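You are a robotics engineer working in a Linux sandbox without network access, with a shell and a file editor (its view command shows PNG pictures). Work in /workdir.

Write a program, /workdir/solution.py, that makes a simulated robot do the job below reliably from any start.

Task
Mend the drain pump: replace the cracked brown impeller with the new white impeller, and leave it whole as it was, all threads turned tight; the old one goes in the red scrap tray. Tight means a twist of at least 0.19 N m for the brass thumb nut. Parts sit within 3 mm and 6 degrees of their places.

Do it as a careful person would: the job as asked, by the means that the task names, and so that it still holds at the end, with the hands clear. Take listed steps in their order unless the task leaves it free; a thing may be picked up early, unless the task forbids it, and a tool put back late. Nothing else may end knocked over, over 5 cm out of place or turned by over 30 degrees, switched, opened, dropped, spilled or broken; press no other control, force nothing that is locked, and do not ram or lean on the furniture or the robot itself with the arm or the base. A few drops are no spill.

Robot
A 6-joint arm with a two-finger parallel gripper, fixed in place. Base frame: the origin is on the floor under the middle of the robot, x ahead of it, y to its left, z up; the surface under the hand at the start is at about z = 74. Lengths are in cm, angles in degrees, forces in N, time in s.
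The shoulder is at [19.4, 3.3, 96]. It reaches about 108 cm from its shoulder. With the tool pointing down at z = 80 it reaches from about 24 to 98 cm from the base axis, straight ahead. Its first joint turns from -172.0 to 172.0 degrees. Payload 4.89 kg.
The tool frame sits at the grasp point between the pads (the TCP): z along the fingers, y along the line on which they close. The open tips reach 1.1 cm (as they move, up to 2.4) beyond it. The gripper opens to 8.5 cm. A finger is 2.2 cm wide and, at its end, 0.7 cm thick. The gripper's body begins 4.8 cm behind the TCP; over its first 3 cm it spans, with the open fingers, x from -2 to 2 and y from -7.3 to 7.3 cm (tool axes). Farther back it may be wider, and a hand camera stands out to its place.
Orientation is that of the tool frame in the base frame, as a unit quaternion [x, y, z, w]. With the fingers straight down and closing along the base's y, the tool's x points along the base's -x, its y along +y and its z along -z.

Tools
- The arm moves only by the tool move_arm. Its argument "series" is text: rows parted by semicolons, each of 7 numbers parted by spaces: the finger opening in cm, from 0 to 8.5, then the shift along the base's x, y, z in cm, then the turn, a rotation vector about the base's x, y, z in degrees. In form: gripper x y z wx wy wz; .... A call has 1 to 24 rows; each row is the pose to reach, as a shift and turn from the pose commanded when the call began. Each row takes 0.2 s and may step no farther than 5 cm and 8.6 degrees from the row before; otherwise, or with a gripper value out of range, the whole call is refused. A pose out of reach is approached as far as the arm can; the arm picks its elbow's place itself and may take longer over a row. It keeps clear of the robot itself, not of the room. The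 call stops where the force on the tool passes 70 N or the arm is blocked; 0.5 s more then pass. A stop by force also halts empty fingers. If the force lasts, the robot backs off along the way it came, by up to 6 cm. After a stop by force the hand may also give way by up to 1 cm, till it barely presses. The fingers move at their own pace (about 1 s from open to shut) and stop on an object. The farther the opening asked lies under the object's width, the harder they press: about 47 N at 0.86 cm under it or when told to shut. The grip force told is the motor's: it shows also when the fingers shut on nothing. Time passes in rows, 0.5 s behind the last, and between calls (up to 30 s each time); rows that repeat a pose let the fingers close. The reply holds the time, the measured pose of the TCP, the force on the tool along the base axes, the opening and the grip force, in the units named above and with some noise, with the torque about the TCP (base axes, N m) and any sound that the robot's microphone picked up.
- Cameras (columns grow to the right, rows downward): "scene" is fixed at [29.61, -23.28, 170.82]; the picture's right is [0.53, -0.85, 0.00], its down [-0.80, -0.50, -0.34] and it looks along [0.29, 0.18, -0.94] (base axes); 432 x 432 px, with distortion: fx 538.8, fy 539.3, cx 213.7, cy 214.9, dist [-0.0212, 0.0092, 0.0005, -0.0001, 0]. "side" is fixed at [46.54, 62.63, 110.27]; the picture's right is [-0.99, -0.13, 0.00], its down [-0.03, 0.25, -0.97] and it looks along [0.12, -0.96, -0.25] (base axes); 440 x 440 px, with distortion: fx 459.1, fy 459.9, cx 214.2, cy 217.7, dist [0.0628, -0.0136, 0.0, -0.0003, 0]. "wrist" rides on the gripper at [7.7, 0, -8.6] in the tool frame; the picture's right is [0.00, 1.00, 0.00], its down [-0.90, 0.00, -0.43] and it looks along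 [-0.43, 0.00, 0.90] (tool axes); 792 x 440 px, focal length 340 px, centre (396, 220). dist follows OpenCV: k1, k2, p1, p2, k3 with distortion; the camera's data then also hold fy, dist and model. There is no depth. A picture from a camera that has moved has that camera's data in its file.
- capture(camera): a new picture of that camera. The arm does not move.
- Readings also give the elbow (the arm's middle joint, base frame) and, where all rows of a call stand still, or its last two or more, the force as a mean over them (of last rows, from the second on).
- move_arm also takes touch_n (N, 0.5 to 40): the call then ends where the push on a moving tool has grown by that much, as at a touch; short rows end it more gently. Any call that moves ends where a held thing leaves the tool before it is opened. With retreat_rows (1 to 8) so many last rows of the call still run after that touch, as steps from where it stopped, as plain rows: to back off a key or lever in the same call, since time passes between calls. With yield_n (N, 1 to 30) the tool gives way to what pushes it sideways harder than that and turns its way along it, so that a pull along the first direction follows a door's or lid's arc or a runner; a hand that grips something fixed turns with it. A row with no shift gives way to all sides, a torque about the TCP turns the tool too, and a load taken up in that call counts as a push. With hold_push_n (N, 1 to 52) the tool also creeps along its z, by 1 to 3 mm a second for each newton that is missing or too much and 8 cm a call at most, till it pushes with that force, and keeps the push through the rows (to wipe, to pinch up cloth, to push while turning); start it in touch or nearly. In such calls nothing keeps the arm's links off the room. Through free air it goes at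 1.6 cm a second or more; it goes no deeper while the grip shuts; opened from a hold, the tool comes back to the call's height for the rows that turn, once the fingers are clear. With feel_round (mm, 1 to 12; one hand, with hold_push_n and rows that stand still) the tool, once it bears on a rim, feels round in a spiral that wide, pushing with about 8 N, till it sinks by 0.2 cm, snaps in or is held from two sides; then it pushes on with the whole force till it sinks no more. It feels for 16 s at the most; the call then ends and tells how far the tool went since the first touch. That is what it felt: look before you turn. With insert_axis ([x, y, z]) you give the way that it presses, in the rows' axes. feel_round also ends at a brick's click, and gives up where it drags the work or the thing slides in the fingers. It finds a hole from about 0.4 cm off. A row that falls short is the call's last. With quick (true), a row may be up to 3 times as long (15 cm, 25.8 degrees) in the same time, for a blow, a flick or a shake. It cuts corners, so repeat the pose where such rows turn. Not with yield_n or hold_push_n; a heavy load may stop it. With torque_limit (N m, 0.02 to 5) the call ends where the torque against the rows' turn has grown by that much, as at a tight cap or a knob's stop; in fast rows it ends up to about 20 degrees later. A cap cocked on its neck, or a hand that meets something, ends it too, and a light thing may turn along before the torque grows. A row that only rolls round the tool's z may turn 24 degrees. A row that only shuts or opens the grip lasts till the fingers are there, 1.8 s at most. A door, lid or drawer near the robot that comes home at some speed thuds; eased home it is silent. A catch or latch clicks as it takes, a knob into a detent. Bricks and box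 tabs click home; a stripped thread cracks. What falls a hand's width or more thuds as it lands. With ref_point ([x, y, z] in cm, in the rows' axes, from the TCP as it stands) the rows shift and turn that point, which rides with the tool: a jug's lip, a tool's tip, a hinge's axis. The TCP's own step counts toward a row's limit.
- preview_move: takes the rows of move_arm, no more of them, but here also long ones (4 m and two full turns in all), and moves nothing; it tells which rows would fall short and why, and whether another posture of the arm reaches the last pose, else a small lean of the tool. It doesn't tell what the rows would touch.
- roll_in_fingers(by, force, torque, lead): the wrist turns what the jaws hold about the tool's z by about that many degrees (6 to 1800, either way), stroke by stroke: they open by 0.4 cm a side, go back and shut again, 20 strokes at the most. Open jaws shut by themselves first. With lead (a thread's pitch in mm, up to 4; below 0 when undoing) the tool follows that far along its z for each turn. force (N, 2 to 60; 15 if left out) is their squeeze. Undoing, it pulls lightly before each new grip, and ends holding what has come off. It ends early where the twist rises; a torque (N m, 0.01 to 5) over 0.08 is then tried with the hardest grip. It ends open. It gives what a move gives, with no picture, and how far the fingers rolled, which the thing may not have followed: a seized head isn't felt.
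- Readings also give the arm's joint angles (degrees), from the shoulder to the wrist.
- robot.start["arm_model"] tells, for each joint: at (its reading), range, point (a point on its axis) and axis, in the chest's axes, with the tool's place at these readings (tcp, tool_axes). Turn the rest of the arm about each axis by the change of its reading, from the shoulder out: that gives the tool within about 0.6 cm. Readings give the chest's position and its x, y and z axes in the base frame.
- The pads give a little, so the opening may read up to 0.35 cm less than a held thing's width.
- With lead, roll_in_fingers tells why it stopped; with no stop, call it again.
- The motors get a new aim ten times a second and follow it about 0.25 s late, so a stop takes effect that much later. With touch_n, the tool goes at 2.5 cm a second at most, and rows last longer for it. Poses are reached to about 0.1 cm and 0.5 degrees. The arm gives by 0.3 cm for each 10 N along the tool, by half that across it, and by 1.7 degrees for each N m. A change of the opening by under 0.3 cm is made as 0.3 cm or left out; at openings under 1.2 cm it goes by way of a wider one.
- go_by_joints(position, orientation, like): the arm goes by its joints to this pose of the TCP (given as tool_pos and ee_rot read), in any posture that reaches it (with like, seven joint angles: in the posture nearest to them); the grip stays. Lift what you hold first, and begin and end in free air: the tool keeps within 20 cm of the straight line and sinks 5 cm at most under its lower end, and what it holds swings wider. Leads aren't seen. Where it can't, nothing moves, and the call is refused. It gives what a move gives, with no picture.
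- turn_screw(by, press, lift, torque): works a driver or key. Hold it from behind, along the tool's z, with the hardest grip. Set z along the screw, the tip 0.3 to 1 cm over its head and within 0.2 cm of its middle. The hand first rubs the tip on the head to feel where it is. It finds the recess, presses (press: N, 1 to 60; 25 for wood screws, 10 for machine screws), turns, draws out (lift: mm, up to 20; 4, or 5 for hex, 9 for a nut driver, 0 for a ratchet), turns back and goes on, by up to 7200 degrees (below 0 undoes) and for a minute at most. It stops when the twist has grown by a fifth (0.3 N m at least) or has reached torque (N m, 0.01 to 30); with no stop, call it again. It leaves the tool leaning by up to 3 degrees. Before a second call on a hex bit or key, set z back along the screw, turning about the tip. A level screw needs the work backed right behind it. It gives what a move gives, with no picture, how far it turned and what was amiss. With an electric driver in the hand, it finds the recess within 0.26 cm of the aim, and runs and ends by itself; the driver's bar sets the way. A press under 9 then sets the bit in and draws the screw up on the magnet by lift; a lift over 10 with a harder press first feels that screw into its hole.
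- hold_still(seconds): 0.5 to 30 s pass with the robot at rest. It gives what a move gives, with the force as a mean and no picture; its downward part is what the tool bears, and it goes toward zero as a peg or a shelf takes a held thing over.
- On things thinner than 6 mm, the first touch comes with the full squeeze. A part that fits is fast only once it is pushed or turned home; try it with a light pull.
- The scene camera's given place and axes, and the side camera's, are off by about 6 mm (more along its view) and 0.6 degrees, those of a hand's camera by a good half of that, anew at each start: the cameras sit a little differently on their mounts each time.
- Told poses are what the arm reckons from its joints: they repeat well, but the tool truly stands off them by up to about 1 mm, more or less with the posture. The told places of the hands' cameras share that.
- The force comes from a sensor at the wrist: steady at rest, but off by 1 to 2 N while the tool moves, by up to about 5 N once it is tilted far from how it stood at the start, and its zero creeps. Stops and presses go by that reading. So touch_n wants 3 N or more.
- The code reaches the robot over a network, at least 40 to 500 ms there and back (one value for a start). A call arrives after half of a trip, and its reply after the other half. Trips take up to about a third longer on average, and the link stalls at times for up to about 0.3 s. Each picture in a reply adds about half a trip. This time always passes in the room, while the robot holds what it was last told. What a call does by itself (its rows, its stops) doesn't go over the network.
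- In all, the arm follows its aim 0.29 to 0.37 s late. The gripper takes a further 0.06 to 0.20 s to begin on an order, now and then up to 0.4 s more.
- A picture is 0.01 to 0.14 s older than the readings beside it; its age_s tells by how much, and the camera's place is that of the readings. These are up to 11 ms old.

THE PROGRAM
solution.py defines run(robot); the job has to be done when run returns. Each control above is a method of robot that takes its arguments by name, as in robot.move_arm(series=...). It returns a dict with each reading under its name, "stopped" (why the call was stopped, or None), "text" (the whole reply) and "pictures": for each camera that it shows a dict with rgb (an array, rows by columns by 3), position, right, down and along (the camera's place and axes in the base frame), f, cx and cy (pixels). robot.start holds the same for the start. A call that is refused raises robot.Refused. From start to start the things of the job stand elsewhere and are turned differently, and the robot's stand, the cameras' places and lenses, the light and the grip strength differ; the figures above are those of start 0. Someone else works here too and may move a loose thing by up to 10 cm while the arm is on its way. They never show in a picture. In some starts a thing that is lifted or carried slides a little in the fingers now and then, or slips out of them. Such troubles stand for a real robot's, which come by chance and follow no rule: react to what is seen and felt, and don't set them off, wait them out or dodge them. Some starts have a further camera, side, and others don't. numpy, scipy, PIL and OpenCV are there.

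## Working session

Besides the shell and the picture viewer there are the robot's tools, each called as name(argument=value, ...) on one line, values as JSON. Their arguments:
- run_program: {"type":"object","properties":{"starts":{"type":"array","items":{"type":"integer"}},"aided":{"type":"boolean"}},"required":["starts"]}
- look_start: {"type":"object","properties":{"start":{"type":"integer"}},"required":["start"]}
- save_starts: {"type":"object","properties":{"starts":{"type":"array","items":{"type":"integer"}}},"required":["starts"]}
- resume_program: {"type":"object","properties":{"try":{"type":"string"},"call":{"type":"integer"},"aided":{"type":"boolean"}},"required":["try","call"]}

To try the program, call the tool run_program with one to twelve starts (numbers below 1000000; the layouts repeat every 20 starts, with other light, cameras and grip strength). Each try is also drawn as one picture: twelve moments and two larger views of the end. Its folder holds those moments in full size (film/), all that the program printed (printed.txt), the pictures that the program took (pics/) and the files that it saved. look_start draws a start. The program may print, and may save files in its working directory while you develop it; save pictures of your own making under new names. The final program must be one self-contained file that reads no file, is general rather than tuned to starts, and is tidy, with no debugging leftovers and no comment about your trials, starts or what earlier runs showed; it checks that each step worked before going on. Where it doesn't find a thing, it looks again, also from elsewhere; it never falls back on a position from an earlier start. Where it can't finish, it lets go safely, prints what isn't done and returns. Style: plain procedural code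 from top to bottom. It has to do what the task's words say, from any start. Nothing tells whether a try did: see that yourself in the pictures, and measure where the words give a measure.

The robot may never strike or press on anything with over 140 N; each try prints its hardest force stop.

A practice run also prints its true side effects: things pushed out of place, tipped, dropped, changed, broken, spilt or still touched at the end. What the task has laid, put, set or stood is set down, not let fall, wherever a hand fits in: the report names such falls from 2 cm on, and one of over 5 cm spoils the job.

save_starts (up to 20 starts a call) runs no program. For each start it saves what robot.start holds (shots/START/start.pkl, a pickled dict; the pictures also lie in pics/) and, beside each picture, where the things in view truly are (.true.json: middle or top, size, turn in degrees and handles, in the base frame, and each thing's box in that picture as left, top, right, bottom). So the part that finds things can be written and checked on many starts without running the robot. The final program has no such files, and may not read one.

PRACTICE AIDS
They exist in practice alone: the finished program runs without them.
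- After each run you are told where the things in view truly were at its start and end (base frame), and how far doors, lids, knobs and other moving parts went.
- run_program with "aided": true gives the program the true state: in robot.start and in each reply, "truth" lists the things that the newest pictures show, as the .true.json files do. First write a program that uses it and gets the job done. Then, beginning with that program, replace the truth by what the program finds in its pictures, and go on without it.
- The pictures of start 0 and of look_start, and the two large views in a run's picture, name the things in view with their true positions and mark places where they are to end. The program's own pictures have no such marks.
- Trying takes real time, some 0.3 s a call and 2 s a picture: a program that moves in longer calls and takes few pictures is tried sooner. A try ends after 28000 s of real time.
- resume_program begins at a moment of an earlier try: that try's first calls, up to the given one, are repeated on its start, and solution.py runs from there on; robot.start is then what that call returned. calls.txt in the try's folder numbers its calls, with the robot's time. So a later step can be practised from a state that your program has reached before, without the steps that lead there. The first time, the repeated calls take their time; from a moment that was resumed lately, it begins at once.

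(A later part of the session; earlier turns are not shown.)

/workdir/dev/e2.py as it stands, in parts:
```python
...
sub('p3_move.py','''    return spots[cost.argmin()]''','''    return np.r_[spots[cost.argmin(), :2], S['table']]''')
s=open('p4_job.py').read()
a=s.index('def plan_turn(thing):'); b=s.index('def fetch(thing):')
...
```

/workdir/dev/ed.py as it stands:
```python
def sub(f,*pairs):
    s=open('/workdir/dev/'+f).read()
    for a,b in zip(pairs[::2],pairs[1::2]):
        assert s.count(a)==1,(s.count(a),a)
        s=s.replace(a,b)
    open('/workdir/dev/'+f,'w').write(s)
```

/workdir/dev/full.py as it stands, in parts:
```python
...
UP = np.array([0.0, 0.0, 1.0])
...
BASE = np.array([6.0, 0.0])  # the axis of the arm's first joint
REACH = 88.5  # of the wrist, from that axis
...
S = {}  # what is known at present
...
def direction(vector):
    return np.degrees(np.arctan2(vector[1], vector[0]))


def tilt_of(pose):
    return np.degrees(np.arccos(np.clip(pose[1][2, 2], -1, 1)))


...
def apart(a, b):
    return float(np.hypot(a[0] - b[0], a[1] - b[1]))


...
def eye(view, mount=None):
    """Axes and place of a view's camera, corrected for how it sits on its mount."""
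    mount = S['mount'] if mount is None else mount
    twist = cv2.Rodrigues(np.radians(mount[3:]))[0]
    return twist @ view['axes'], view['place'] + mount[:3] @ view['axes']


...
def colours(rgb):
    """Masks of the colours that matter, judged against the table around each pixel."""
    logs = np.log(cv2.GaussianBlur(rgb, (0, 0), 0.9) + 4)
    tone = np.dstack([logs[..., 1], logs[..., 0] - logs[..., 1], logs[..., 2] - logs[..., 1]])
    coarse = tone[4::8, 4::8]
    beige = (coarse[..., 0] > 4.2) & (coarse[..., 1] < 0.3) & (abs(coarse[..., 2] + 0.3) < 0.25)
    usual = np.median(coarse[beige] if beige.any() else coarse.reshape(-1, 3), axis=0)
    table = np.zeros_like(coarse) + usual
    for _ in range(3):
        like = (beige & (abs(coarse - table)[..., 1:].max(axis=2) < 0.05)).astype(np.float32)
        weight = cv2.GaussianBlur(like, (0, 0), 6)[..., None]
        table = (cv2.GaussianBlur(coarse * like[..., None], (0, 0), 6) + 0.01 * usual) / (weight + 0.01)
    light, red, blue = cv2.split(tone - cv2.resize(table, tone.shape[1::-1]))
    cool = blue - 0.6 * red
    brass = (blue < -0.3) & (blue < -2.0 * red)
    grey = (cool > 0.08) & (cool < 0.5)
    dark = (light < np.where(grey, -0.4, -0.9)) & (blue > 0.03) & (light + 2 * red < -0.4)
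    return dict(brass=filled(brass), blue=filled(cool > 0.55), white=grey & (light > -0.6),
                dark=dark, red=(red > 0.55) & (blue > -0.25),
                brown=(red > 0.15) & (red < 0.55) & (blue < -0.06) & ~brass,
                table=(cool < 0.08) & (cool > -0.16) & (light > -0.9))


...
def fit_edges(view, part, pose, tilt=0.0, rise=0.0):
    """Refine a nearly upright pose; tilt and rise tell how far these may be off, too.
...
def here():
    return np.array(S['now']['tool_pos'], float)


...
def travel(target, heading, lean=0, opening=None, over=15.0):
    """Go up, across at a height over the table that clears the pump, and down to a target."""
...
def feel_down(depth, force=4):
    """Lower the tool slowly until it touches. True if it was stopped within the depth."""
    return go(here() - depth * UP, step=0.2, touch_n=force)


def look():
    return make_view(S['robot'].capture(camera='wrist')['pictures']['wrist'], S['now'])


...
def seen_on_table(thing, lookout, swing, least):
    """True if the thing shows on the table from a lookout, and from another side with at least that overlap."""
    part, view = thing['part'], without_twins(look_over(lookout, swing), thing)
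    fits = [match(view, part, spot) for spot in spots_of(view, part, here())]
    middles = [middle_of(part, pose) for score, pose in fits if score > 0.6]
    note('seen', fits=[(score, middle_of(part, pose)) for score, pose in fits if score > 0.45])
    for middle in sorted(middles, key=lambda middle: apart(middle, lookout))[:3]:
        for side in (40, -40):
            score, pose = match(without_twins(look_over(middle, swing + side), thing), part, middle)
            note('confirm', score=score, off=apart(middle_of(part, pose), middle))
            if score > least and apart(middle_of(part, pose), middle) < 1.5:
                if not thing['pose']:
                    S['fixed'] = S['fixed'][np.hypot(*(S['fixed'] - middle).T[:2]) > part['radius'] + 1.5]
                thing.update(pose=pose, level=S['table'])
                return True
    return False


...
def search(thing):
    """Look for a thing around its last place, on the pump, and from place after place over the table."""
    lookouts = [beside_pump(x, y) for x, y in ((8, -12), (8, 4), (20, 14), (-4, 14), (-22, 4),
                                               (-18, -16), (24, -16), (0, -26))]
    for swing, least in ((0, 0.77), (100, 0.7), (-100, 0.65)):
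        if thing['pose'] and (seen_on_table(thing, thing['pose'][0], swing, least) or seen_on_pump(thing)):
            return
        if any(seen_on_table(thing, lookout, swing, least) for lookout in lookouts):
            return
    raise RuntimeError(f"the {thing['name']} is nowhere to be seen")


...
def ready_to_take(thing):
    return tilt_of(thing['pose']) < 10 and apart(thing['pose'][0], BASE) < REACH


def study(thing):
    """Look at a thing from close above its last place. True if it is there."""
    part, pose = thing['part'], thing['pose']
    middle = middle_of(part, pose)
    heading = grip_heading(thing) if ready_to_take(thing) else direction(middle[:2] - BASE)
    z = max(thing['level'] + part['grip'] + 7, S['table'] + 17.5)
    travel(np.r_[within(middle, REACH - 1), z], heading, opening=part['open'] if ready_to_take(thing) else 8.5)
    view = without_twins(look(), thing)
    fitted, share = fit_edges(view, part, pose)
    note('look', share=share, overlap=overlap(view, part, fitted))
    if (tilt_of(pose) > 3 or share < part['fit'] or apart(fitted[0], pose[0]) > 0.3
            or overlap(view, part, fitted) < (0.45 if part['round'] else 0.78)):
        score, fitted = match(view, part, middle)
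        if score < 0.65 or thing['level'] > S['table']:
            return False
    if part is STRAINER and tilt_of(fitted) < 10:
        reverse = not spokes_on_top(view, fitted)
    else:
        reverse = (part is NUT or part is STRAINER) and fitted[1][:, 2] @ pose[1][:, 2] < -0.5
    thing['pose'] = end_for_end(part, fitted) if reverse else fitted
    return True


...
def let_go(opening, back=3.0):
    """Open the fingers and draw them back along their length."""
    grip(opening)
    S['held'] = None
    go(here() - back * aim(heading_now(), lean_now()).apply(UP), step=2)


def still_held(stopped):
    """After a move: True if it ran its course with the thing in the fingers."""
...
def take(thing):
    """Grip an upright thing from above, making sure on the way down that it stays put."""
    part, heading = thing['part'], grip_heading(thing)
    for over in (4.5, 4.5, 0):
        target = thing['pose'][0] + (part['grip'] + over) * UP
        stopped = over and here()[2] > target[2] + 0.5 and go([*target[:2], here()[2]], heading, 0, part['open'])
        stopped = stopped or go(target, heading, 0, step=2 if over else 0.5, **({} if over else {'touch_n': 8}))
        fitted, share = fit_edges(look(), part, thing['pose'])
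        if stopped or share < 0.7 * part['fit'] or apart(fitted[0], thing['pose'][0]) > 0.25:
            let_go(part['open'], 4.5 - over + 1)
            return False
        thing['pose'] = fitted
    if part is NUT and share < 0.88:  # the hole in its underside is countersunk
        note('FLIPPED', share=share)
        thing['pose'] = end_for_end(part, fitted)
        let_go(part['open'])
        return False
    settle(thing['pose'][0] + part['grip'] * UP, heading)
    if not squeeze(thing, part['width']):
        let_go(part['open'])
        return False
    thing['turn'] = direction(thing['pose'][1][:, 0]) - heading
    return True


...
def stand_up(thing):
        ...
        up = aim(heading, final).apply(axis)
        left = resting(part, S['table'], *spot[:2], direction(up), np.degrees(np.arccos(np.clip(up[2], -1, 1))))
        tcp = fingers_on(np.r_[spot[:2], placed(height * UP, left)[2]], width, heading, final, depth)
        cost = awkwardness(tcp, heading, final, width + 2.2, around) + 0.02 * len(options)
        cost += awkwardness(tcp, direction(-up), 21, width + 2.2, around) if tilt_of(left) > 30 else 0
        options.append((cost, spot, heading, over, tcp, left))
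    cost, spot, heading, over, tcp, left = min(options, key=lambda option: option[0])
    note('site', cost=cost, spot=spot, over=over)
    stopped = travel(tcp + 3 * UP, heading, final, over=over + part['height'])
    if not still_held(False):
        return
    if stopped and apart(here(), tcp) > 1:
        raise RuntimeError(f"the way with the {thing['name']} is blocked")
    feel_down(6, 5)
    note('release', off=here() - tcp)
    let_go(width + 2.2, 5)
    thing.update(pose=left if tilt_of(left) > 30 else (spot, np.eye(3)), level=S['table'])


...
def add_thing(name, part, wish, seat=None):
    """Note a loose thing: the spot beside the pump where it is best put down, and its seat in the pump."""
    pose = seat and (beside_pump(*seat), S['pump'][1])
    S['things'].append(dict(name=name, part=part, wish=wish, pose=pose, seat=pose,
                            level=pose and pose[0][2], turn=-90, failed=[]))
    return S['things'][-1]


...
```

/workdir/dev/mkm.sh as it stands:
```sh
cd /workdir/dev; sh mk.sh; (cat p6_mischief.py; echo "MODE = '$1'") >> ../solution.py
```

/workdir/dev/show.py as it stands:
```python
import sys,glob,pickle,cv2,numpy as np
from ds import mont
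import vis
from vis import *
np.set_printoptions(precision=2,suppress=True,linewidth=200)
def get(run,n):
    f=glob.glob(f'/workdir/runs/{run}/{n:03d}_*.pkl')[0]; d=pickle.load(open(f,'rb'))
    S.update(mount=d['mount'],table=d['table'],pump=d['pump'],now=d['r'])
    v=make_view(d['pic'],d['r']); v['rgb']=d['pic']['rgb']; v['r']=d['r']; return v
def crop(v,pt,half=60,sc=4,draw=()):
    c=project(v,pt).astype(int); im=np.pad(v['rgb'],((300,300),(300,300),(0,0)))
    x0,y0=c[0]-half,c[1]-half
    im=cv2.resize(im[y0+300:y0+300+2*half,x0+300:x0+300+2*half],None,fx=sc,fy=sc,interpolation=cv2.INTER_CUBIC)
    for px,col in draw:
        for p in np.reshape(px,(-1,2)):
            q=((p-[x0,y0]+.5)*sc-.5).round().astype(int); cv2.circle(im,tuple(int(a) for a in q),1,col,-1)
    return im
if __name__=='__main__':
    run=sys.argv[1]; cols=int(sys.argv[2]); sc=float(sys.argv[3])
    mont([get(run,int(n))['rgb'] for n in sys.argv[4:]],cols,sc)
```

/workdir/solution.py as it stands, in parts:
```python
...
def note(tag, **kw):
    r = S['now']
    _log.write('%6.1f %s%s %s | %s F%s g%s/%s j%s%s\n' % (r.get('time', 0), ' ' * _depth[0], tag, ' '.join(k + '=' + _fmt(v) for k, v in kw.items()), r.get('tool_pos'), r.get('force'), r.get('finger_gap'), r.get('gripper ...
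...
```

```bash
cd /workdir/dev; python - <<'E'
from ed import sub
sub('p4_job.py',"for score, pose in fits if score > 0.6]","for score, pose in fits if score > min(least, 0.6)]")
sub('p4_job.py',"thing.update(pose=pose, level=S['table'])\n                return True","thing.update(pose=pose, level=S['table'], overlap=score)\n                return True")
sub('p4_job.py',"((0, 0.77), (100, 0.7), (-100, 0.65))","((0, 0.77), (100, 0.7), (-100, 0.65), (50, 0.56))")
sub('p4_job.py',"if score < 0.65 or thing['level'] > S['table']:","if score < min(0.65, thing['overlap'] - 0.07) or thing['level'] > S['table']:")
sub('p4_job.py',"turn=-90, failed=[]))","turn=-90, overlap=1.0, failed=[]))")
sub('p4_job.py',"""    return tilt_of(thing['pose']) < 10 and apart(thing['pose'][0], BASE) < REACH
""","""    \"\"\"True if a thing stands upright, where the hand can get at it from above.\"\"\"
    return tilt_of(thing['pose']) < 10 and apart(thing['pose'][0], BASE) < REACH and len(thing['failed']) < 2
""")
sub('p4_job.py',"""        fitted, share = fit_edges(look(), part, thing['pose'])
        if stopped or share < 0.7""","""        if stopped and thing['level'] == S['table']:
            thing['failed'].append((part['grip'], part['width'], heading, 0, 0))
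        fitted, share = fit_edges(look(), part, thing['pose'])
        if stopped or share < 0.7""")
sub('p4_job.py',"""    thing['turn'] = direction(thing['pose'][1][:, 0]) - heading
""","""    thing.update(turn=direction(thing['pose'][1][:, 0]) - heading, failed=[])
""")
sub('p4_job.py',"""    stopped = travel(tcp + 3 * UP, heading, final, over=over + part['height'])
    if not still_held(False):
        return
    if stopped and apart(here(), tcp) > 1:
        raise RuntimeError(f"the way with the {thing['name']} is blocked")
    feel_down(6, 5)
    note('release', off=here() - tcp)
    let_go(width + 2.2, 5)
    thing.update(pose=left if tilt_of(left) > 30 else (spot, np.eye(3)), level=S['table'])
""","""    for _ in range(3):
        if still_held(travel(tcp + 3 * UP, heading, final, over=over + part['height'])) or not S['held']:
            break
    if S['held']:
        feel_down(here()[2] - tcp[2] + 3, 5)
        note('release', off=here() - tcp)
        let_go(width + 2.2, 5)
        thing.update(pose=left if tilt_of(left) > 30 else (spot, np.eye(3)), level=S['table'])
""")
E
cp full.py full_017.py; sh mkm.sh drop; python -c "import ast;ast.parse(open('../solution.py').read())"; cat ep.sh lg.sh
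```

```text
#!/bin/sh
# ep.sh run [n] : recovery episodes
grep -E "MISCHIEF|STOPPED|FLIPPED|MAKE ROOM|<study r=True.* t(1[0-9]|[2-9][0-9]|1[0-9][0-9]) |plan|on_pump|<search|release|reached|again|site|<offer r=False|<take r=False|start_thread r=False" /workdir/runs/$1/log.txt | sed 's/  */ /g; s/|.*g\([0-9.]*\/\)/g\1/; s/\[ /[/g' | cut -c1-120 | tail -n ${2:-24}
#!/bin/sh
# lg.sh run from to  : compact log
awk -v a=$2 -v b=$3 '$1+0>=a && $1+0<=b' /workdir/runs/$1/log.txt | grep -v " undo \| stud " | sed 's/  */ /g; s/\[ /[/g; s/ \]/]/g; s/, /,/g' | cut -c1-${4:-175}
```

run_program(starts=[20,21,27,29,30,31,33,34])

```text
start 20: the program ran to its end; ended at 1207 s after 712 calls; force stops 0; side effects: none; picture: runs/018_start20/film.png
truly, at the start (base frame, cm): new white impeller middle [65.9, -23.8, 77.0], turned -25.0 degrees; blue lint strainer middle [55.5, -25.0, 81.7], turned -90.0 degrees; grey pump housing middle [54.9, -25.0, 83.4], turned -90.0 degrees; brass thumb nut middle [60.6, -25.0, 84.8], turned -90.0 degrees; brass thumb nut middle [53.4, -20.4, 84.8], turned -90.0 degrees; brass thumb nut middle [53.4, -29.6, 84.8], turned -90.0 degrees; scrap top [63.5, 2.0, 74.4], turned -90.0 degrees
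truly, at the end (base frame, cm): new white impeller middle [55.5, -25.0, 79.8], turned 142.0 degrees; blue lint strainer middle [55.5, -25.0, 81.7], turned -140.0 degrees; grey pump housing middle [55.0, -25.1, 83.4], turned -90.0 degrees; brass thumb nut middle [44.6, -53.0, 74.8], turned -67.0 degrees; brass thumb nut middle [44.5, -46.0, 74.8], turned -67.0 degrees; brass thumb nut middle [44.5, -39.0, 74.8], turned -58.0 degrees; cracked brown impeller middle [63.6, 2.1, 77.4], turned -90.0 degrees; scrap top [63.5, 2.0, 74.4], turned -90.0 degrees; wooden impeller stand middle [59.5, -48.7, 75.4], turned -90.0 degrees; leaflet middle [85.0, -12.7, 87.3], turned -103.0 degrees; red scrap tray middle [63.5, 2.0, 75.7], turned -90.0 degrees
The nut has slipped out of the fingers.
The new impeller has slipped out of the fingers.
The new impeller has slipped out of the fingers.
The strainer has slipped out of the fingers.
The housing has slipped out of the fingers.
The housing has slipped out of the fingers.
Stopped, as PRACTICE ends before the nuts. Not done: screw the nuts on tight.
t 1206.5

start 21: the program ran to its end; ended at 1681 s after 839 calls; force stops 0; side effects: dp scrap was pushed out of place; picture: runs/018_start21/film.png
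truly, at the start (base frame, cm): new white impeller middle [78.7, 23.7, 77.0], turned -81.0 degrees; blue lint strainer middle [64.0, 21.6, 81.7], turned -45.0 degrees; grey pump housing middle [63.6, 21.1, 83.4], turned -45.0 degrees; brass thumb nut middle [67.6, 25.2, 84.8], turned -45.0 degrees; brass thumb nut middle [59.2, 23.3, 84.8], turned -45.0 degrees; brass thumb nut middle [65.7, 16.8, 84.8], turned -45.0 degrees; scrap top [50.6, 46.3, 74.4], turned -45.0 degrees; red scrap tray middle [50.6, 46.3, 75.7], turned -45.0 degrees
truly, at the end (base frame, cm): new white impeller middle [51.7, 8.2, 76.2], turned -156.0 degrees; blue lint strainer middle [49.8, 28.7, 75.7], turned -45.0 degrees; grey pump housing middle [36.7, 29.7, 77.4], turned -45.0 degrees; brass thumb nut middle [75.9, -6.0, 74.8], turned -23.0 degrees; brass thumb nut middle [70.9, -1.1, 74.8], turned -23.0 degrees; brass thumb nut middle [66.4, 3.9, 74.8], turned -29.0 degrees; cracked brown impeller middle [54.5, 5.7, 76.2], turned 18.0 degrees; scrap top [51.3, 6.7, 74.4], turned -17.0 degrees; red scrap tray middle [51.3, 6.7, 75.7], turned -17.0 degrees
The old impeller has slipped out of the fingers.
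The old impeller has slipped out of the fingers.
The old impeller has slipped out of the fingers.
The new impeller has slipped out of the fingers.
The new impeller has slipped out of the fingers.
Stopped, as the new impeller cannot be stood up. Not done: put the new impeller in; put the strainer and the housing back; screw the nuts on tight.
t 1680.5

start 27: the program ran to its end; ended at 1005 s after 690 calls; force stops 0; side effects: none; picture: runs/018_start27/film.png
truly, at the start (base frame, cm): new white impeller middle [75.2, 38.1, 77.0], turned -99.0 degrees; blue lint strainer middle [60.5, 32.2, 81.7], turned -45.0 degrees; grey pump housing middle [60.1, 31.8, 83.4], turned -45.0 degrees; brass thumb nut middle [64.1, 35.8, 84.8], turned -45.0 degrees; brass thumb nut middle [55.7, 33.9, 84.8], turned -45.0 degrees; brass thumb nut middle [62.2, 27.4, 84.8], turned -45.0 degrees; cracked brown impeller middle [60.5, 32.2, 79.8], turned -45.0 degrees; scrap top [47.0, 56.9, 74.4], turned -45.0 degrees; red scrap tray middle [47.0, 56.9, 75.7], turned -45.0 degrees
truly, at the end (base frame, cm): new white impeller middle [60.4, 32.2, 79.8], turned 61.0 degrees; blue lint strainer middle [60.4, 32.2, 81.7], turned -51.0 degrees; grey pump housing middle [60.1, 31.7, 83.4], turned -45.0 degrees; brass thumb nut middle [72.4, 4.5, 74.8], turned -15.0 degrees; brass thumb nut middle [67.4, 9.5, 74.8], turned -32.0 degrees; brass thumb nut middle [62.5, 14.5, 74.8], turned -23.0 degrees; cracked brown impeller middle [47.0, 57.0, 77.4], turned -45.0 degrees; scrap top [47.0, 56.9, 74.4], turned -45.0 degrees; wooden impeller stand middle [80.1, 18.2, 75.4], turned -45.0 degrees; red scrap tray middle [47.0, 56.9, 75.7], turned -45.0 degrees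; leaflet middle [83.0, 59.8, 87.3], turned -47.0 degrees
The nut has slipped out of the fingers.
The housing has slipped out of the fingers.
The new impeller has slipped out of the fingers.
The new impeller has slipped out of the fingers.
The housing has moved in the fingers.
The housing has slipped out of the fingers.
The housing has slipped out of the fingers.
Stopped, as PRACTICE ends before the nuts. Not done: screw the nuts on tight.
t 1005.0

start 29: the program ran to its end; ended at 1152 s after 606 calls; force stops 0; side effects: none; picture: runs/018_start29/film.png
truly, at the start (base frame, cm): new white impeller middle [65.8, 3.5, 77.0], turned -28.0 degrees; blue lint strainer middle [67.5, 18.0, 81.7], turned -45.0 degrees; grey pump housing middle [67.1, 17.6, 83.4], turned -45.0 degrees; brass thumb nut middle [71.1, 21.6, 84.8], turned -45.0 degrees; brass thumb nut middle [62.7, 19.8, 84.8], turned -45.0 degrees; brass thumb nut middle [69.3, 13.2, 84.8], turned -45.0 degrees; cracked brown impeller middle [67.5, 18.0, 79.8], turned -45.0 degrees; scrap top [54.1, 42.8, 74.4], turned -45.0 degrees; red scrap tray middle [54.1, 42.8, 75.7], turned -45.0 degrees
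truly, at the end (base frame, cm): new white impeller middle [67.5, 18.1, 79.8], turned -125.0 degrees; blue lint strainer middle [67.5, 18.0, 81.7], turned 176.0 degrees; grey pump housing middle [67.2, 17.6, 83.4], turned -44.0 degrees; brass thumb nut middle [79.5, -9.6, 74.8], turned -10.0 degrees; brass thumb nut middle [74.6, -4.6, 74.8], turned -23.0 degrees; brass thumb nut middle [73.9, 3.2, 74.8], turned -23.0 degrees; cracked brown impeller middle [54.1, 42.9, 77.4], turned -46.0 degrees; scrap top [54.1, 42.8, 74.4], turned -45.0 degrees; wooden impeller stand middle [87.2, 4.1, 75.4], turned -45.0 degrees; leaflet middle [89.6, 42.1, 87.3], turned -41.0 degrees; red scrap tray middle [54.1, 42.8, 75.7], turned -45.0 degrees
The nut has slipped out of the fingers.
The old impeller has slipped out of the fingers.
The new impeller has slipped out of the fingers.
The new impeller has slipped out of the fingers.
The strainer has slipped out of the fingers.
The strainer has slipped out of the fingers.
Stopped, as PRACTICE ends before the nuts. Not done: screw the nuts on tight.
t 1151.8

start 30: the program ran to its end; ended at 1143 s after 663 calls; force stops 0; side effects: none; picture: runs/018_start30/film.png
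truly, at the start (base frame, cm): new white impeller middle [88.8, 28.9, 77.0], turned 73.0 degrees; blue lint strainer middle [60.5, 32.2, 81.7], turned -45.0 degrees; grey pump housing middle [60.1, 31.8, 83.4], turned -45.0 degrees; brass thumb nut middle [64.1, 35.8, 84.8], turned -45.0 degrees; brass thumb nut middle [55.7, 33.9, 84.8], turned -45.0 degrees; brass thumb nut middle [62.2, 27.4, 84.8], turned -45.0 degrees; scrap top [47.0, 56.9, 74.4], turned -45.0 degrees; red scrap tray middle [47.0, 56.9, 75.7], turned -45.0 degrees
truly, at the end (base frame, cm): new white impeller middle [88.8, 28.9, 77.0], turned 73.0 degrees; blue lint strainer middle [47.1, 38.4, 75.7], turned -66.0 degrees; grey pump housing middle [33.1, 40.2, 77.4], turned -45.0 degrees; brass thumb nut middle [72.6, 4.6, 74.8], turned -43.0 degrees; brass thumb nut middle [67.6, 9.6, 74.8], turned -34.0 degrees; brass thumb nut middle [62.6, 14.5, 74.8], turned -33.0 degrees; cracked brown impeller middle [55.5, 37.3, 75.9], turned -129.0 degrees; scrap top [47.0, 56.9, 74.4], turned -45.0 degrees; wooden impeller stand middle [80.1, 18.2, 75.4], turned -45.0 degrees
The nut has slipped out of the fingers.
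The strainer has slipped out of the fingers.
The strainer has slipped out of the fingers.
The strainer has slipped out of the fingers.
The old impeller has slipped out of the fingers.
Stopped, as the old impeller is nowhere to be seen. Not done: put the old impeller in the scrap tray; put the new impeller in; put the strainer and the housing back; screw the nuts on tight.
t 1142.7

start 31: the program ran to its end; ended at 1067 s after 547 calls; force stops 0; side effects: none; picture: runs/018_start31/film.png
truly, at the start (base frame, cm): new white impeller middle [85.3, 30.7, 77.0], turned -88.0 degrees; blue lint strainer middle [67.5, 32.2, 81.7], turned -45.0 degrees; grey pump housing middle [67.1, 31.8, 83.4], turned -45.0 degrees; brass thumb nut middle [71.1, 35.8, 84.8], turned -45.0 degrees; brass thumb nut middle [62.7, 33.9, 84.8], turned -45.0 degrees; brass thumb nut middle [69.3, 27.4, 84.8], turned -45.0 degrees; scrap top [54.1, 56.9, 74.4], turned -45.0 degrees
truly, at the end (base frame, cm): new white impeller middle [67.5, 32.1, 79.8], turned 41.0 degrees; blue lint strainer middle [67.6, 32.2, 81.7], turned -45.0 degrees; grey pump housing middle [67.2, 31.7, 83.4], turned -45.0 degrees; brass thumb nut middle [79.6, 4.5, 74.8], turned -23.0 degrees; brass thumb nut middle [74.7, 9.5, 74.8], turned -38.0 degrees; brass thumb nut middle [69.8, 14.6, 74.8], turned -23.0 degrees; cracked brown impeller middle [54.1, 57.0, 77.4], turned -45.0 degrees; scrap top [54.1, 56.9, 74.4], turned -45.0 degrees; leaflet middle [82.7, 57.7, 87.3], turned -51.0 degrees; wooden impeller stand middle [87.2, 18.2, 75.4], turned -45.0 degrees; red scrap tray middle [54.1, 56.9, 75.7], turned -45.0 degrees
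The nut has slipped out of the fingers.
The new impeller has slipped out of the fingers.
The new impeller has slipped out of the fingers.
The strainer has slipped out of the fingers.
Stopped, as PRACTICE ends before the nuts. Not done: screw the nuts on tight.
t 1066.4

start 33: the program ran to its end; ended at 884 s after 492 calls; force stops 0; side effects: none; picture: runs/018_start33/film.png
truly, at the start (base frame, cm): new white impeller middle [70.2, 7.2, 77.0], turned -4.0 degrees; blue lint strainer middle [74.6, 25.1, 81.7], turned -45.0 degrees; grey pump housing middle [74.2, 24.7, 83.4], turned -45.0 degrees; brass thumb nut middle [78.2, 28.7, 84.8], turned -45.0 degrees; brass thumb nut middle [69.8, 26.8, 84.8], turned -45.0 degrees; brass thumb nut middle [76.3, 20.3, 84.8], turned -45.0 degrees; cracked brown impeller middle [74.6, 25.1, 79.8], turned -45.0 degrees; scrap top [61.2, 49.9, 74.4], turned -45.0 degrees
truly, at the end (base frame, cm): new white impeller middle [70.2, 7.2, 77.0], turned -4.0 degrees; blue lint strainer middle [74.7, 25.1, 81.7], turned -49.0 degrees; grey pump housing middle [72.3, 51.3, 78.1], turned -60.0 degrees; brass thumb nut middle [85.9, -3.2, 74.8], turned -24.0 degrees; brass thumb nut middle [81.5, 2.5, 74.8], turned 32.0 degrees; brass thumb nut middle [78.1, 8.9, 74.8], turned -23.0 degrees; cracked brown impeller middle [74.6, 25.1, 79.8], turned -45.0 degrees; leaflet middle [89.1, 53.6, 87.3], turned -43.0 degrees; red scrap tray middle [59.7, 51.2, 75.7], turned -48.0 degrees
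The nut has slipped out of the fingers.
The housing has slipped out of the fingers.
Stopped, as the housing cannot be stood up. Not done: take the housing and the strainer off; put the old impeller in the scrap tray; put the new impeller in; put the strainer and the housing back; screw the nuts on tight.
t 883.6

start 34: the program ran to its end; ended at 1438 s after 666 calls; force stops 0; side effects: dp scrap was pushed out of place; picture: runs/018_start34/film.png
truly, at the start (base frame, cm): new white impeller middle [75.9, -1.5, 77.0], turned -19.0 degrees; blue lint strainer middle [71.1, 14.5, 81.7], turned -45.0 degrees; grey pump housing middle [70.7, 14.1, 83.4], turned -45.0 degrees; brass thumb nut middle [74.7, 18.1, 84.8], turned -45.0 degrees; brass thumb nut middle [66.3, 16.2, 84.8], turned -45.0 degrees; brass thumb nut middle [72.8, 9.7, 84.8], turned -45.0 degrees; scrap top [57.6, 39.2, 74.4], turned -45.0 degrees; red scrap tray middle [57.6, 39.2, 75.7], turned -45.0 degrees
truly, at the end (base frame, cm): new white impeller middle [75.9, -1.5, 77.0], turned -19.0 degrees; blue lint strainer middle [56.9, 21.6, 75.7], turned -45.0 degrees; grey pump housing middle [43.8, 22.6, 77.4], turned -45.0 degrees; brass thumb nut middle [83.0, -13.0, 74.8], turned -22.0 degrees; brass thumb nut middle [76.6, -9.6, 74.8], turned -22.0 degrees; brass thumb nut middle [68.1, -3.9, 74.8], turned -23.0 degrees; cracked brown impeller middle [58.5, 3.2, 76.2], turned 21.0 degrees; scrap top [61.8, 3.4, 74.4], turned -23.0 degrees; red scrap tray middle [61.8, 3.4, 75.7], turned -23.0 degrees; wooden impeller stand middle [90.7, 0.5, 75.4], turned -45.0 degrees
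The housing has slipped out of the fingers.
The housing has slipped out of the fingers.
The housing has slipped out of the fingers.
The old impeller has slipped out of the fingers.
Stopped, as the old impeller cannot be stood up. Not done: put the old impeller in the scrap tray; put the new impeller in; put the strainer and the housing back; screw the nuts on tight.
t 1437.8
```

```bash
cd /workdir/dev; for s in 21 34; do echo == $s; grep -n "MISCHIEF old" ../runs/018_start$s/log.txt | head -1; t=$(grep "MISCHIEF old" ../runs/018_start$s/log.txt | head -1 | awk '{print $1}'); awk -v a=$t '$1+0>=a' ../runs/018_start$s/log.txt | grep -E "MISCHIEF|STOPPED|MAKE ROOM|<study r=True|plan|on_pump|<search|release|reached|again|site|<take r=False" | sed 's/  */ /g; s/|.*g\([0-9.]*\/\)/g\1/; s/\[ /[/g' | cut -c1-120 | head -24; done; echo == 30; ./ep.sh 018_start30 8; echo == 33; ./ep.sh 018_start33 40; cat t24.py
```

```text
== 21
76: 529.3   MISCHIEF old impeller  | [52.88, 42.29, 93.47] F[0.5, -0.3, 0.1] g1.21/34.7 j-15
 529.3 MISCHIEF old impeller g1.21/34.7 j-15
 549.4 <search r=None pose=P([52.85 42.46 74.01] t0 y0.0) g8.53/0.0 j-52
 552.2 <study r=True pose=P([52.94 42.47 74.01] t0 y0.0) g3.04/0.0 j-15
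 571.9 STOPPED stopped in row 1: the held thing left the tool; the commanded pose is now the measured one g1.21/35.3 j-1
 573.6 MISCHIEF old impeller g1.21/34.6 j-15
 597.8 <search r=None pose=P([53.2 47.75 74.87] t72 y140.6) g8.53/0.0 j-52
 600.6 <study r=True pose=P([53.2 47.7 74.87] t72 y140.6) g8.53/0.1 j-11
 600.6 plan plan=(32.02,(3.50,4.00,-39.38,7,1.10),7) g8.53/0.1 j-11
 613.4 again score=0.85 shift=[0.15 -0.37 0. ] g6.23/0.0 j79
 618.6 reached short=[0.06 0.03 -0.02] g6.23/0.2 j79
 626.3 site cost=0.00 spot=[51.9 9.61 74.01] over=13.80 g4.19/34.6 j78
 644.5 release off=[0.14 -0.12 3.03] g4.19/34.7 j-95 STOP
 653.3 <study r=True pose=P([52.63 11.33 74.87] t72 y-88.1) g8.49/0.1 j-17
 653.3 plan plan=(0.56,(3.50,4.00,91.88,14,1.10),-58.00) g8.49/0.1 j-17
 666.1 again score=0.72 shift=[-0.9 1.57 0. ] g6.2/0.0 j-108
 671.8 <study r=True pose=P([52.54 11.48 74.87] t72 y-86.3) g8.49/0.1 j-16
 671.8 plan plan=(6.00,(0.90,1.80,93.75,0,0.89),0) g8.49/0.1 j-16
 685.2 again score=0.69 shift=[-1.05 0.45 0. ] g4.0/0.0 j-98
 689.8 reached short=[-0.06 -0. 2.31] g4.0/0.0 j-97 STOP
 698.3 <study r=True pose=P([52.29 10.58 74.87] t72 y-86.3) g8.49/0.0 j-17
 698.3 plan plan=(7.68,(3.50,4.00,273.75,-42,1.10),30.00) g8.49/0.0 j-17
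 712.8 again score=0.58 shift=[-0.07 -0.15 0. ] g6.17/0.1 j47
 716.7 reached short=[0.23 -2.42 2.81] g6.17/0.1 j48 STOP
 725.2 <study r=True pose=P([50.82 9.85 74.87] t72 y-58.1) g8.53/0.1 j-17
== 34
204:1082.1   MISCHIEF old impeller  | [60.84, 33.73, 93.69] F[0.0, 0.1, 0.4] g1.22/47.9 j-25
1082.1 MISCHIEF old impeller g1.22/47.9 j-25
1112.7 <search r=None pose=P([52.97 41.12 74.98] t72 y24.4) g8.51/0.1 j-52
1115.8 <study r=True pose=P([53.12 41.15 74.98] t72 y24.4) g8.51/0.1 j-12
1115.8 plan plan=(30.53,(3.50,4.00,24.38,-7,1.10),-7) g8.51/0.1 j-12
1127.6 again score=0.88 shift=[0.07 0. 0. ] g6.23/0.0 j4
1132.3 reached short=[0.23 0.07 2.19] g6.23/0.5 j4 STOP
1139.1 <study r=True pose=P([53.08 41.06 74.98] t72 y26.2) g8.51/0.0 j-12
1139.1 plan plan=(43.24,(3.50,4.00,26.25,0,1.10),0) g8.51/0.0 j-12
1150.7 again score=0.87 shift=[0.07 0. 0. ] g6.23/0.0 j2
1155.7 reached short=[0.05 -0.02 2.21] g6.23/0.2 j2 STOP
1162.0 <study r=True pose=P([53.16 41.09 74.98] t72 y26.2) g8.51/0.1 j-12
1162.0 plan plan=(46.14,(0.90,1.80,26.25,7,0.76),7) g8.51/0.1 j-12
1174.6 again score=0.82 shift=[0.38 0.15 0. ] g4.03/0.1 j2
1179.0 reached short=[-0.31 -0.15 3.07] g4.03/0.0 j2 STOP
1186.0 <study r=True pose=P([53.19 41.17 74.98] t72 y24.4) g8.51/0.0 j-12
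1186.0 plan plan=(54.81,(3.50,4.00,24.38,28,1.10),28) g8.51/0.0 j-12
1198.5 again score=0.77 shift=[0.52 0.22 0. ] g6.23/0.1 j5
1203.2 reached short=[-1.09 -0.51 2.19] g6.23/0.1 j4 STOP
1210.4 <study r=True pose=P([53.53 41.04 74.98] t72 y26.2) g8.51/0.0 j-11
1210.4 plan plan=(58.45,(0.90,1.80,26.25,7,0.76),7) g8.51/0.0 j-11
1222.1 again score=0.85 shift=[0.3 0.07 0. ] g4.03/0.0 j2
1226.4 reached short=[-0.33 -0.07 3.04] g4.03/0.1 j2 STOP
1233.4 <study r=True pose=P([53.68 41.04 74.98] t72 y26.2) g8.47/0.1 j-12
1233.4 plan plan=(63.42,(3.50,4.00,26.25,0,1.10),0) g8.47/0.1 j-12
== 30
 838.6 reached short=[0.03 -0.04 0.03] g7.45/0.0 j82
 841.9 site cost=0.00 spot=[49.29 20.35 74.06] over=2 g5.15/21.3 j83
 852.2 release off=[0.03 -0.03 -0.1 ] g5.15/20.7 j30 STOP
 912.9 MISCHIEF old impeller g1.2/43.7 j-24
 937.6 on_pump score=0.82 pose=P([58.42 35.81 75.98] t85 y52.1) mid=[-4.63 5.2 -3.82] g8.48/0.1 j-12
 980.4 on_pump score=0.82 pose=P([58.34 35.76 75.87] t84 y57.3) mid=[-4.66 5.24 -3.85] g8.48/0.0 j-12
1030.5 on_pump score=0.82 pose=P([58.37 35.79 76.01] t85 y52.5) mid=[-4.65 5.24 -3.81] g8.48/0.0 j-12
1081.4 on_pump score=0.82 pose=P([58.29 35.7 75.82] t83 y56.1) mid=[-4.68 5.22 -3.87] g8.48/0.2 j-12
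== 33
 696.0 <study r=True pose=P([69.18 50.29 77.55] t84 y-61.8) g8.52/0.0 j-10
 696.0 plan plan=(41.37,(5.60,3.00,18.75,28,1.10),28) g8.52/0.0 j-10
 705.6 again score=0.65 shift=[-0.07 -0.07 0. ] g5.2/0.0 j10
 709.0 reached short=[-1.5 -0.44 3.14] g5.24/0.8 j10 STOP
 714.6 <study r=True pose=P([69.11 50.37 77.55] t84 y-61.8) g8.52/0.0 j-9
 714.6 plan plan=(53.84,(5.60,3.00,18.75,28,1.10),28) g8.52/0.0 j-9
 724.2 again score=0.64 shift=[-0.07 0. 0. ] g5.2/0.1 j10
 727.7 reached short=[-1.51 -0.52 3.12] g5.24/0.3 j10 STOP
 733.3 <study r=True pose=P([69.11 50.47 77.55] t84 y-61.8) g8.52/0.0 j-9
 733.3 plan plan=(67.72,(5.60,3.00,18.75,28,1.10),28) g8.52/0.0 j-9
 743.0 again score=0.64 shift=[0. -0.07 0. ] g5.2/0.0 j10
 746.4 reached short=[-1.51 -0.5 3.13] g5.24/1.1 j10 STOP
 752.2 <study r=True pose=P([69.11 50.47 77.55] t84 y-61.8) g8.52/0.0 j-9
 752.2 plan plan=(79.72,(5.60,3.00,18.75,28,1.10),28) g8.52/0.0 j-9
 761.8 again score=0.65 shift=[-0.07 -0.07 0. ] g5.2/0.1 j10
 765.2 reached short=[-1.54 -0.52 3.13] g5.24/0.7 j10 STOP
 770.8 <study r=True pose=P([69.03 50.49 77.55] t84 y-61.8) g8.52/0.1 j-9
 770.8 plan plan=(91.45,(5.60,3.00,18.75,28,1.10),28) g8.52/0.1 j-9
 780.6 again score=0.63 shift=[-0.07 0. 0. ] g5.2/0.1 j10
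 784.1 reached short=[-1.51 -0.52 3.14] g5.24/0.7 j10 STOP
 789.6 <study r=True pose=P([68.96 50.57 77.55] t84 y-61.8) g8.52/0.0 j-9
 789.6 plan plan=(103.87,(5.60,3.00,18.75,28,1.10),28) g8.52/0.0 j-9
 799.2 again score=0.66 shift=[0. -0.07 0. ] g5.2/0.1 j10
 802.6 reached short=[-1.49 -0.52 3.12] g5.24/1.2 j10 STOP
 808.2 <study r=True pose=P([69.03 50.57 77.55] t84 y-61.8) g8.52/0.0 j-9
 808.2 plan plan=(116.83,(5.60,3.00,18.75,28,1.10),28) g8.52/0.0 j-9
 817.7 again score=0.65 shift=[-0.07 0. 0. ] g5.2/0.2 j10
 821.1 reached short=[-1.55 -0.54 3.14] g5.24/1.0 j11 STOP
 826.7 <study r=True pose=P([69.03 50.64 77.55] t84 y-61.8) g8.52/0.0 j-9
 826.7 plan plan=(130.23,(5.60,3.00,18.75,28,1.10),28) g8.52/0.0 j-9
 836.3 again score=0.65 shift=[-0.07 -0.07 0. ] g5.2/0.1 j10
 839.8 reached short=[-1.51 -0.46 3.12] g5.24/0.8 j10 STOP
 845.4 <study r=True pose=P([68.96 50.67 77.55] t84 y-61.8) g8.52/0.1 j-9
 845.4 plan plan=(141.75,(5.60,3.00,18.75,28,1.10),28) g8.52/0.1 j-9
 855.0 again score=0.64 shift=[-0.07 0. 0. ] g5.2/0.2 j10
 858.5 reached short=[-1.57 -0.56 3.11] g5.24/1.3 j11 STOP
 864.1 <study r=True pose=P([68.88 50.74 77.55] t84 y-61.8) g8.52/0.0 j-9
 864.1 plan plan=(153.74,(5.60,3.00,18.75,28,1.10),28) g8.52/0.0 j-9
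 873.6 again score=0.65 shift=[0. -0.07 0. ] g5.2/0.0 j10
 877.0 reached short=[-1.5 -0.54 3.15] g5.24/1.2 j11 STOP
from show import *
import os
def at(run,t):
    files={int(os.path.basename(f)[:3]):float(os.path.basename(f)[4:-4]) for f in glob.glob(f'/workdir/runs/{run}/*.pkl')}
    return max(k for k in files if files[k]<=t)
if __name__=='__main__':
    ims=[]
    for a in sys.argv[3:]:
        run,t=a.split(':'); n=at(run,float(t)); print(run,n); ims.append(get(run,n)['rgb'])
    mont(ims,int(sys.argv[1]),float(sys.argv[2]))
```

```bash
cd /workdir/dev; python t24.py 3 0.8 018_start21:601 018_start34:1116 018_start30:938 018_start33:697 018_start33:706 018_start30:934
```

```text
018_start21 42
018_start34 104
018_start30 84
018_start33 87
018_start33 88
018_start30 83
```

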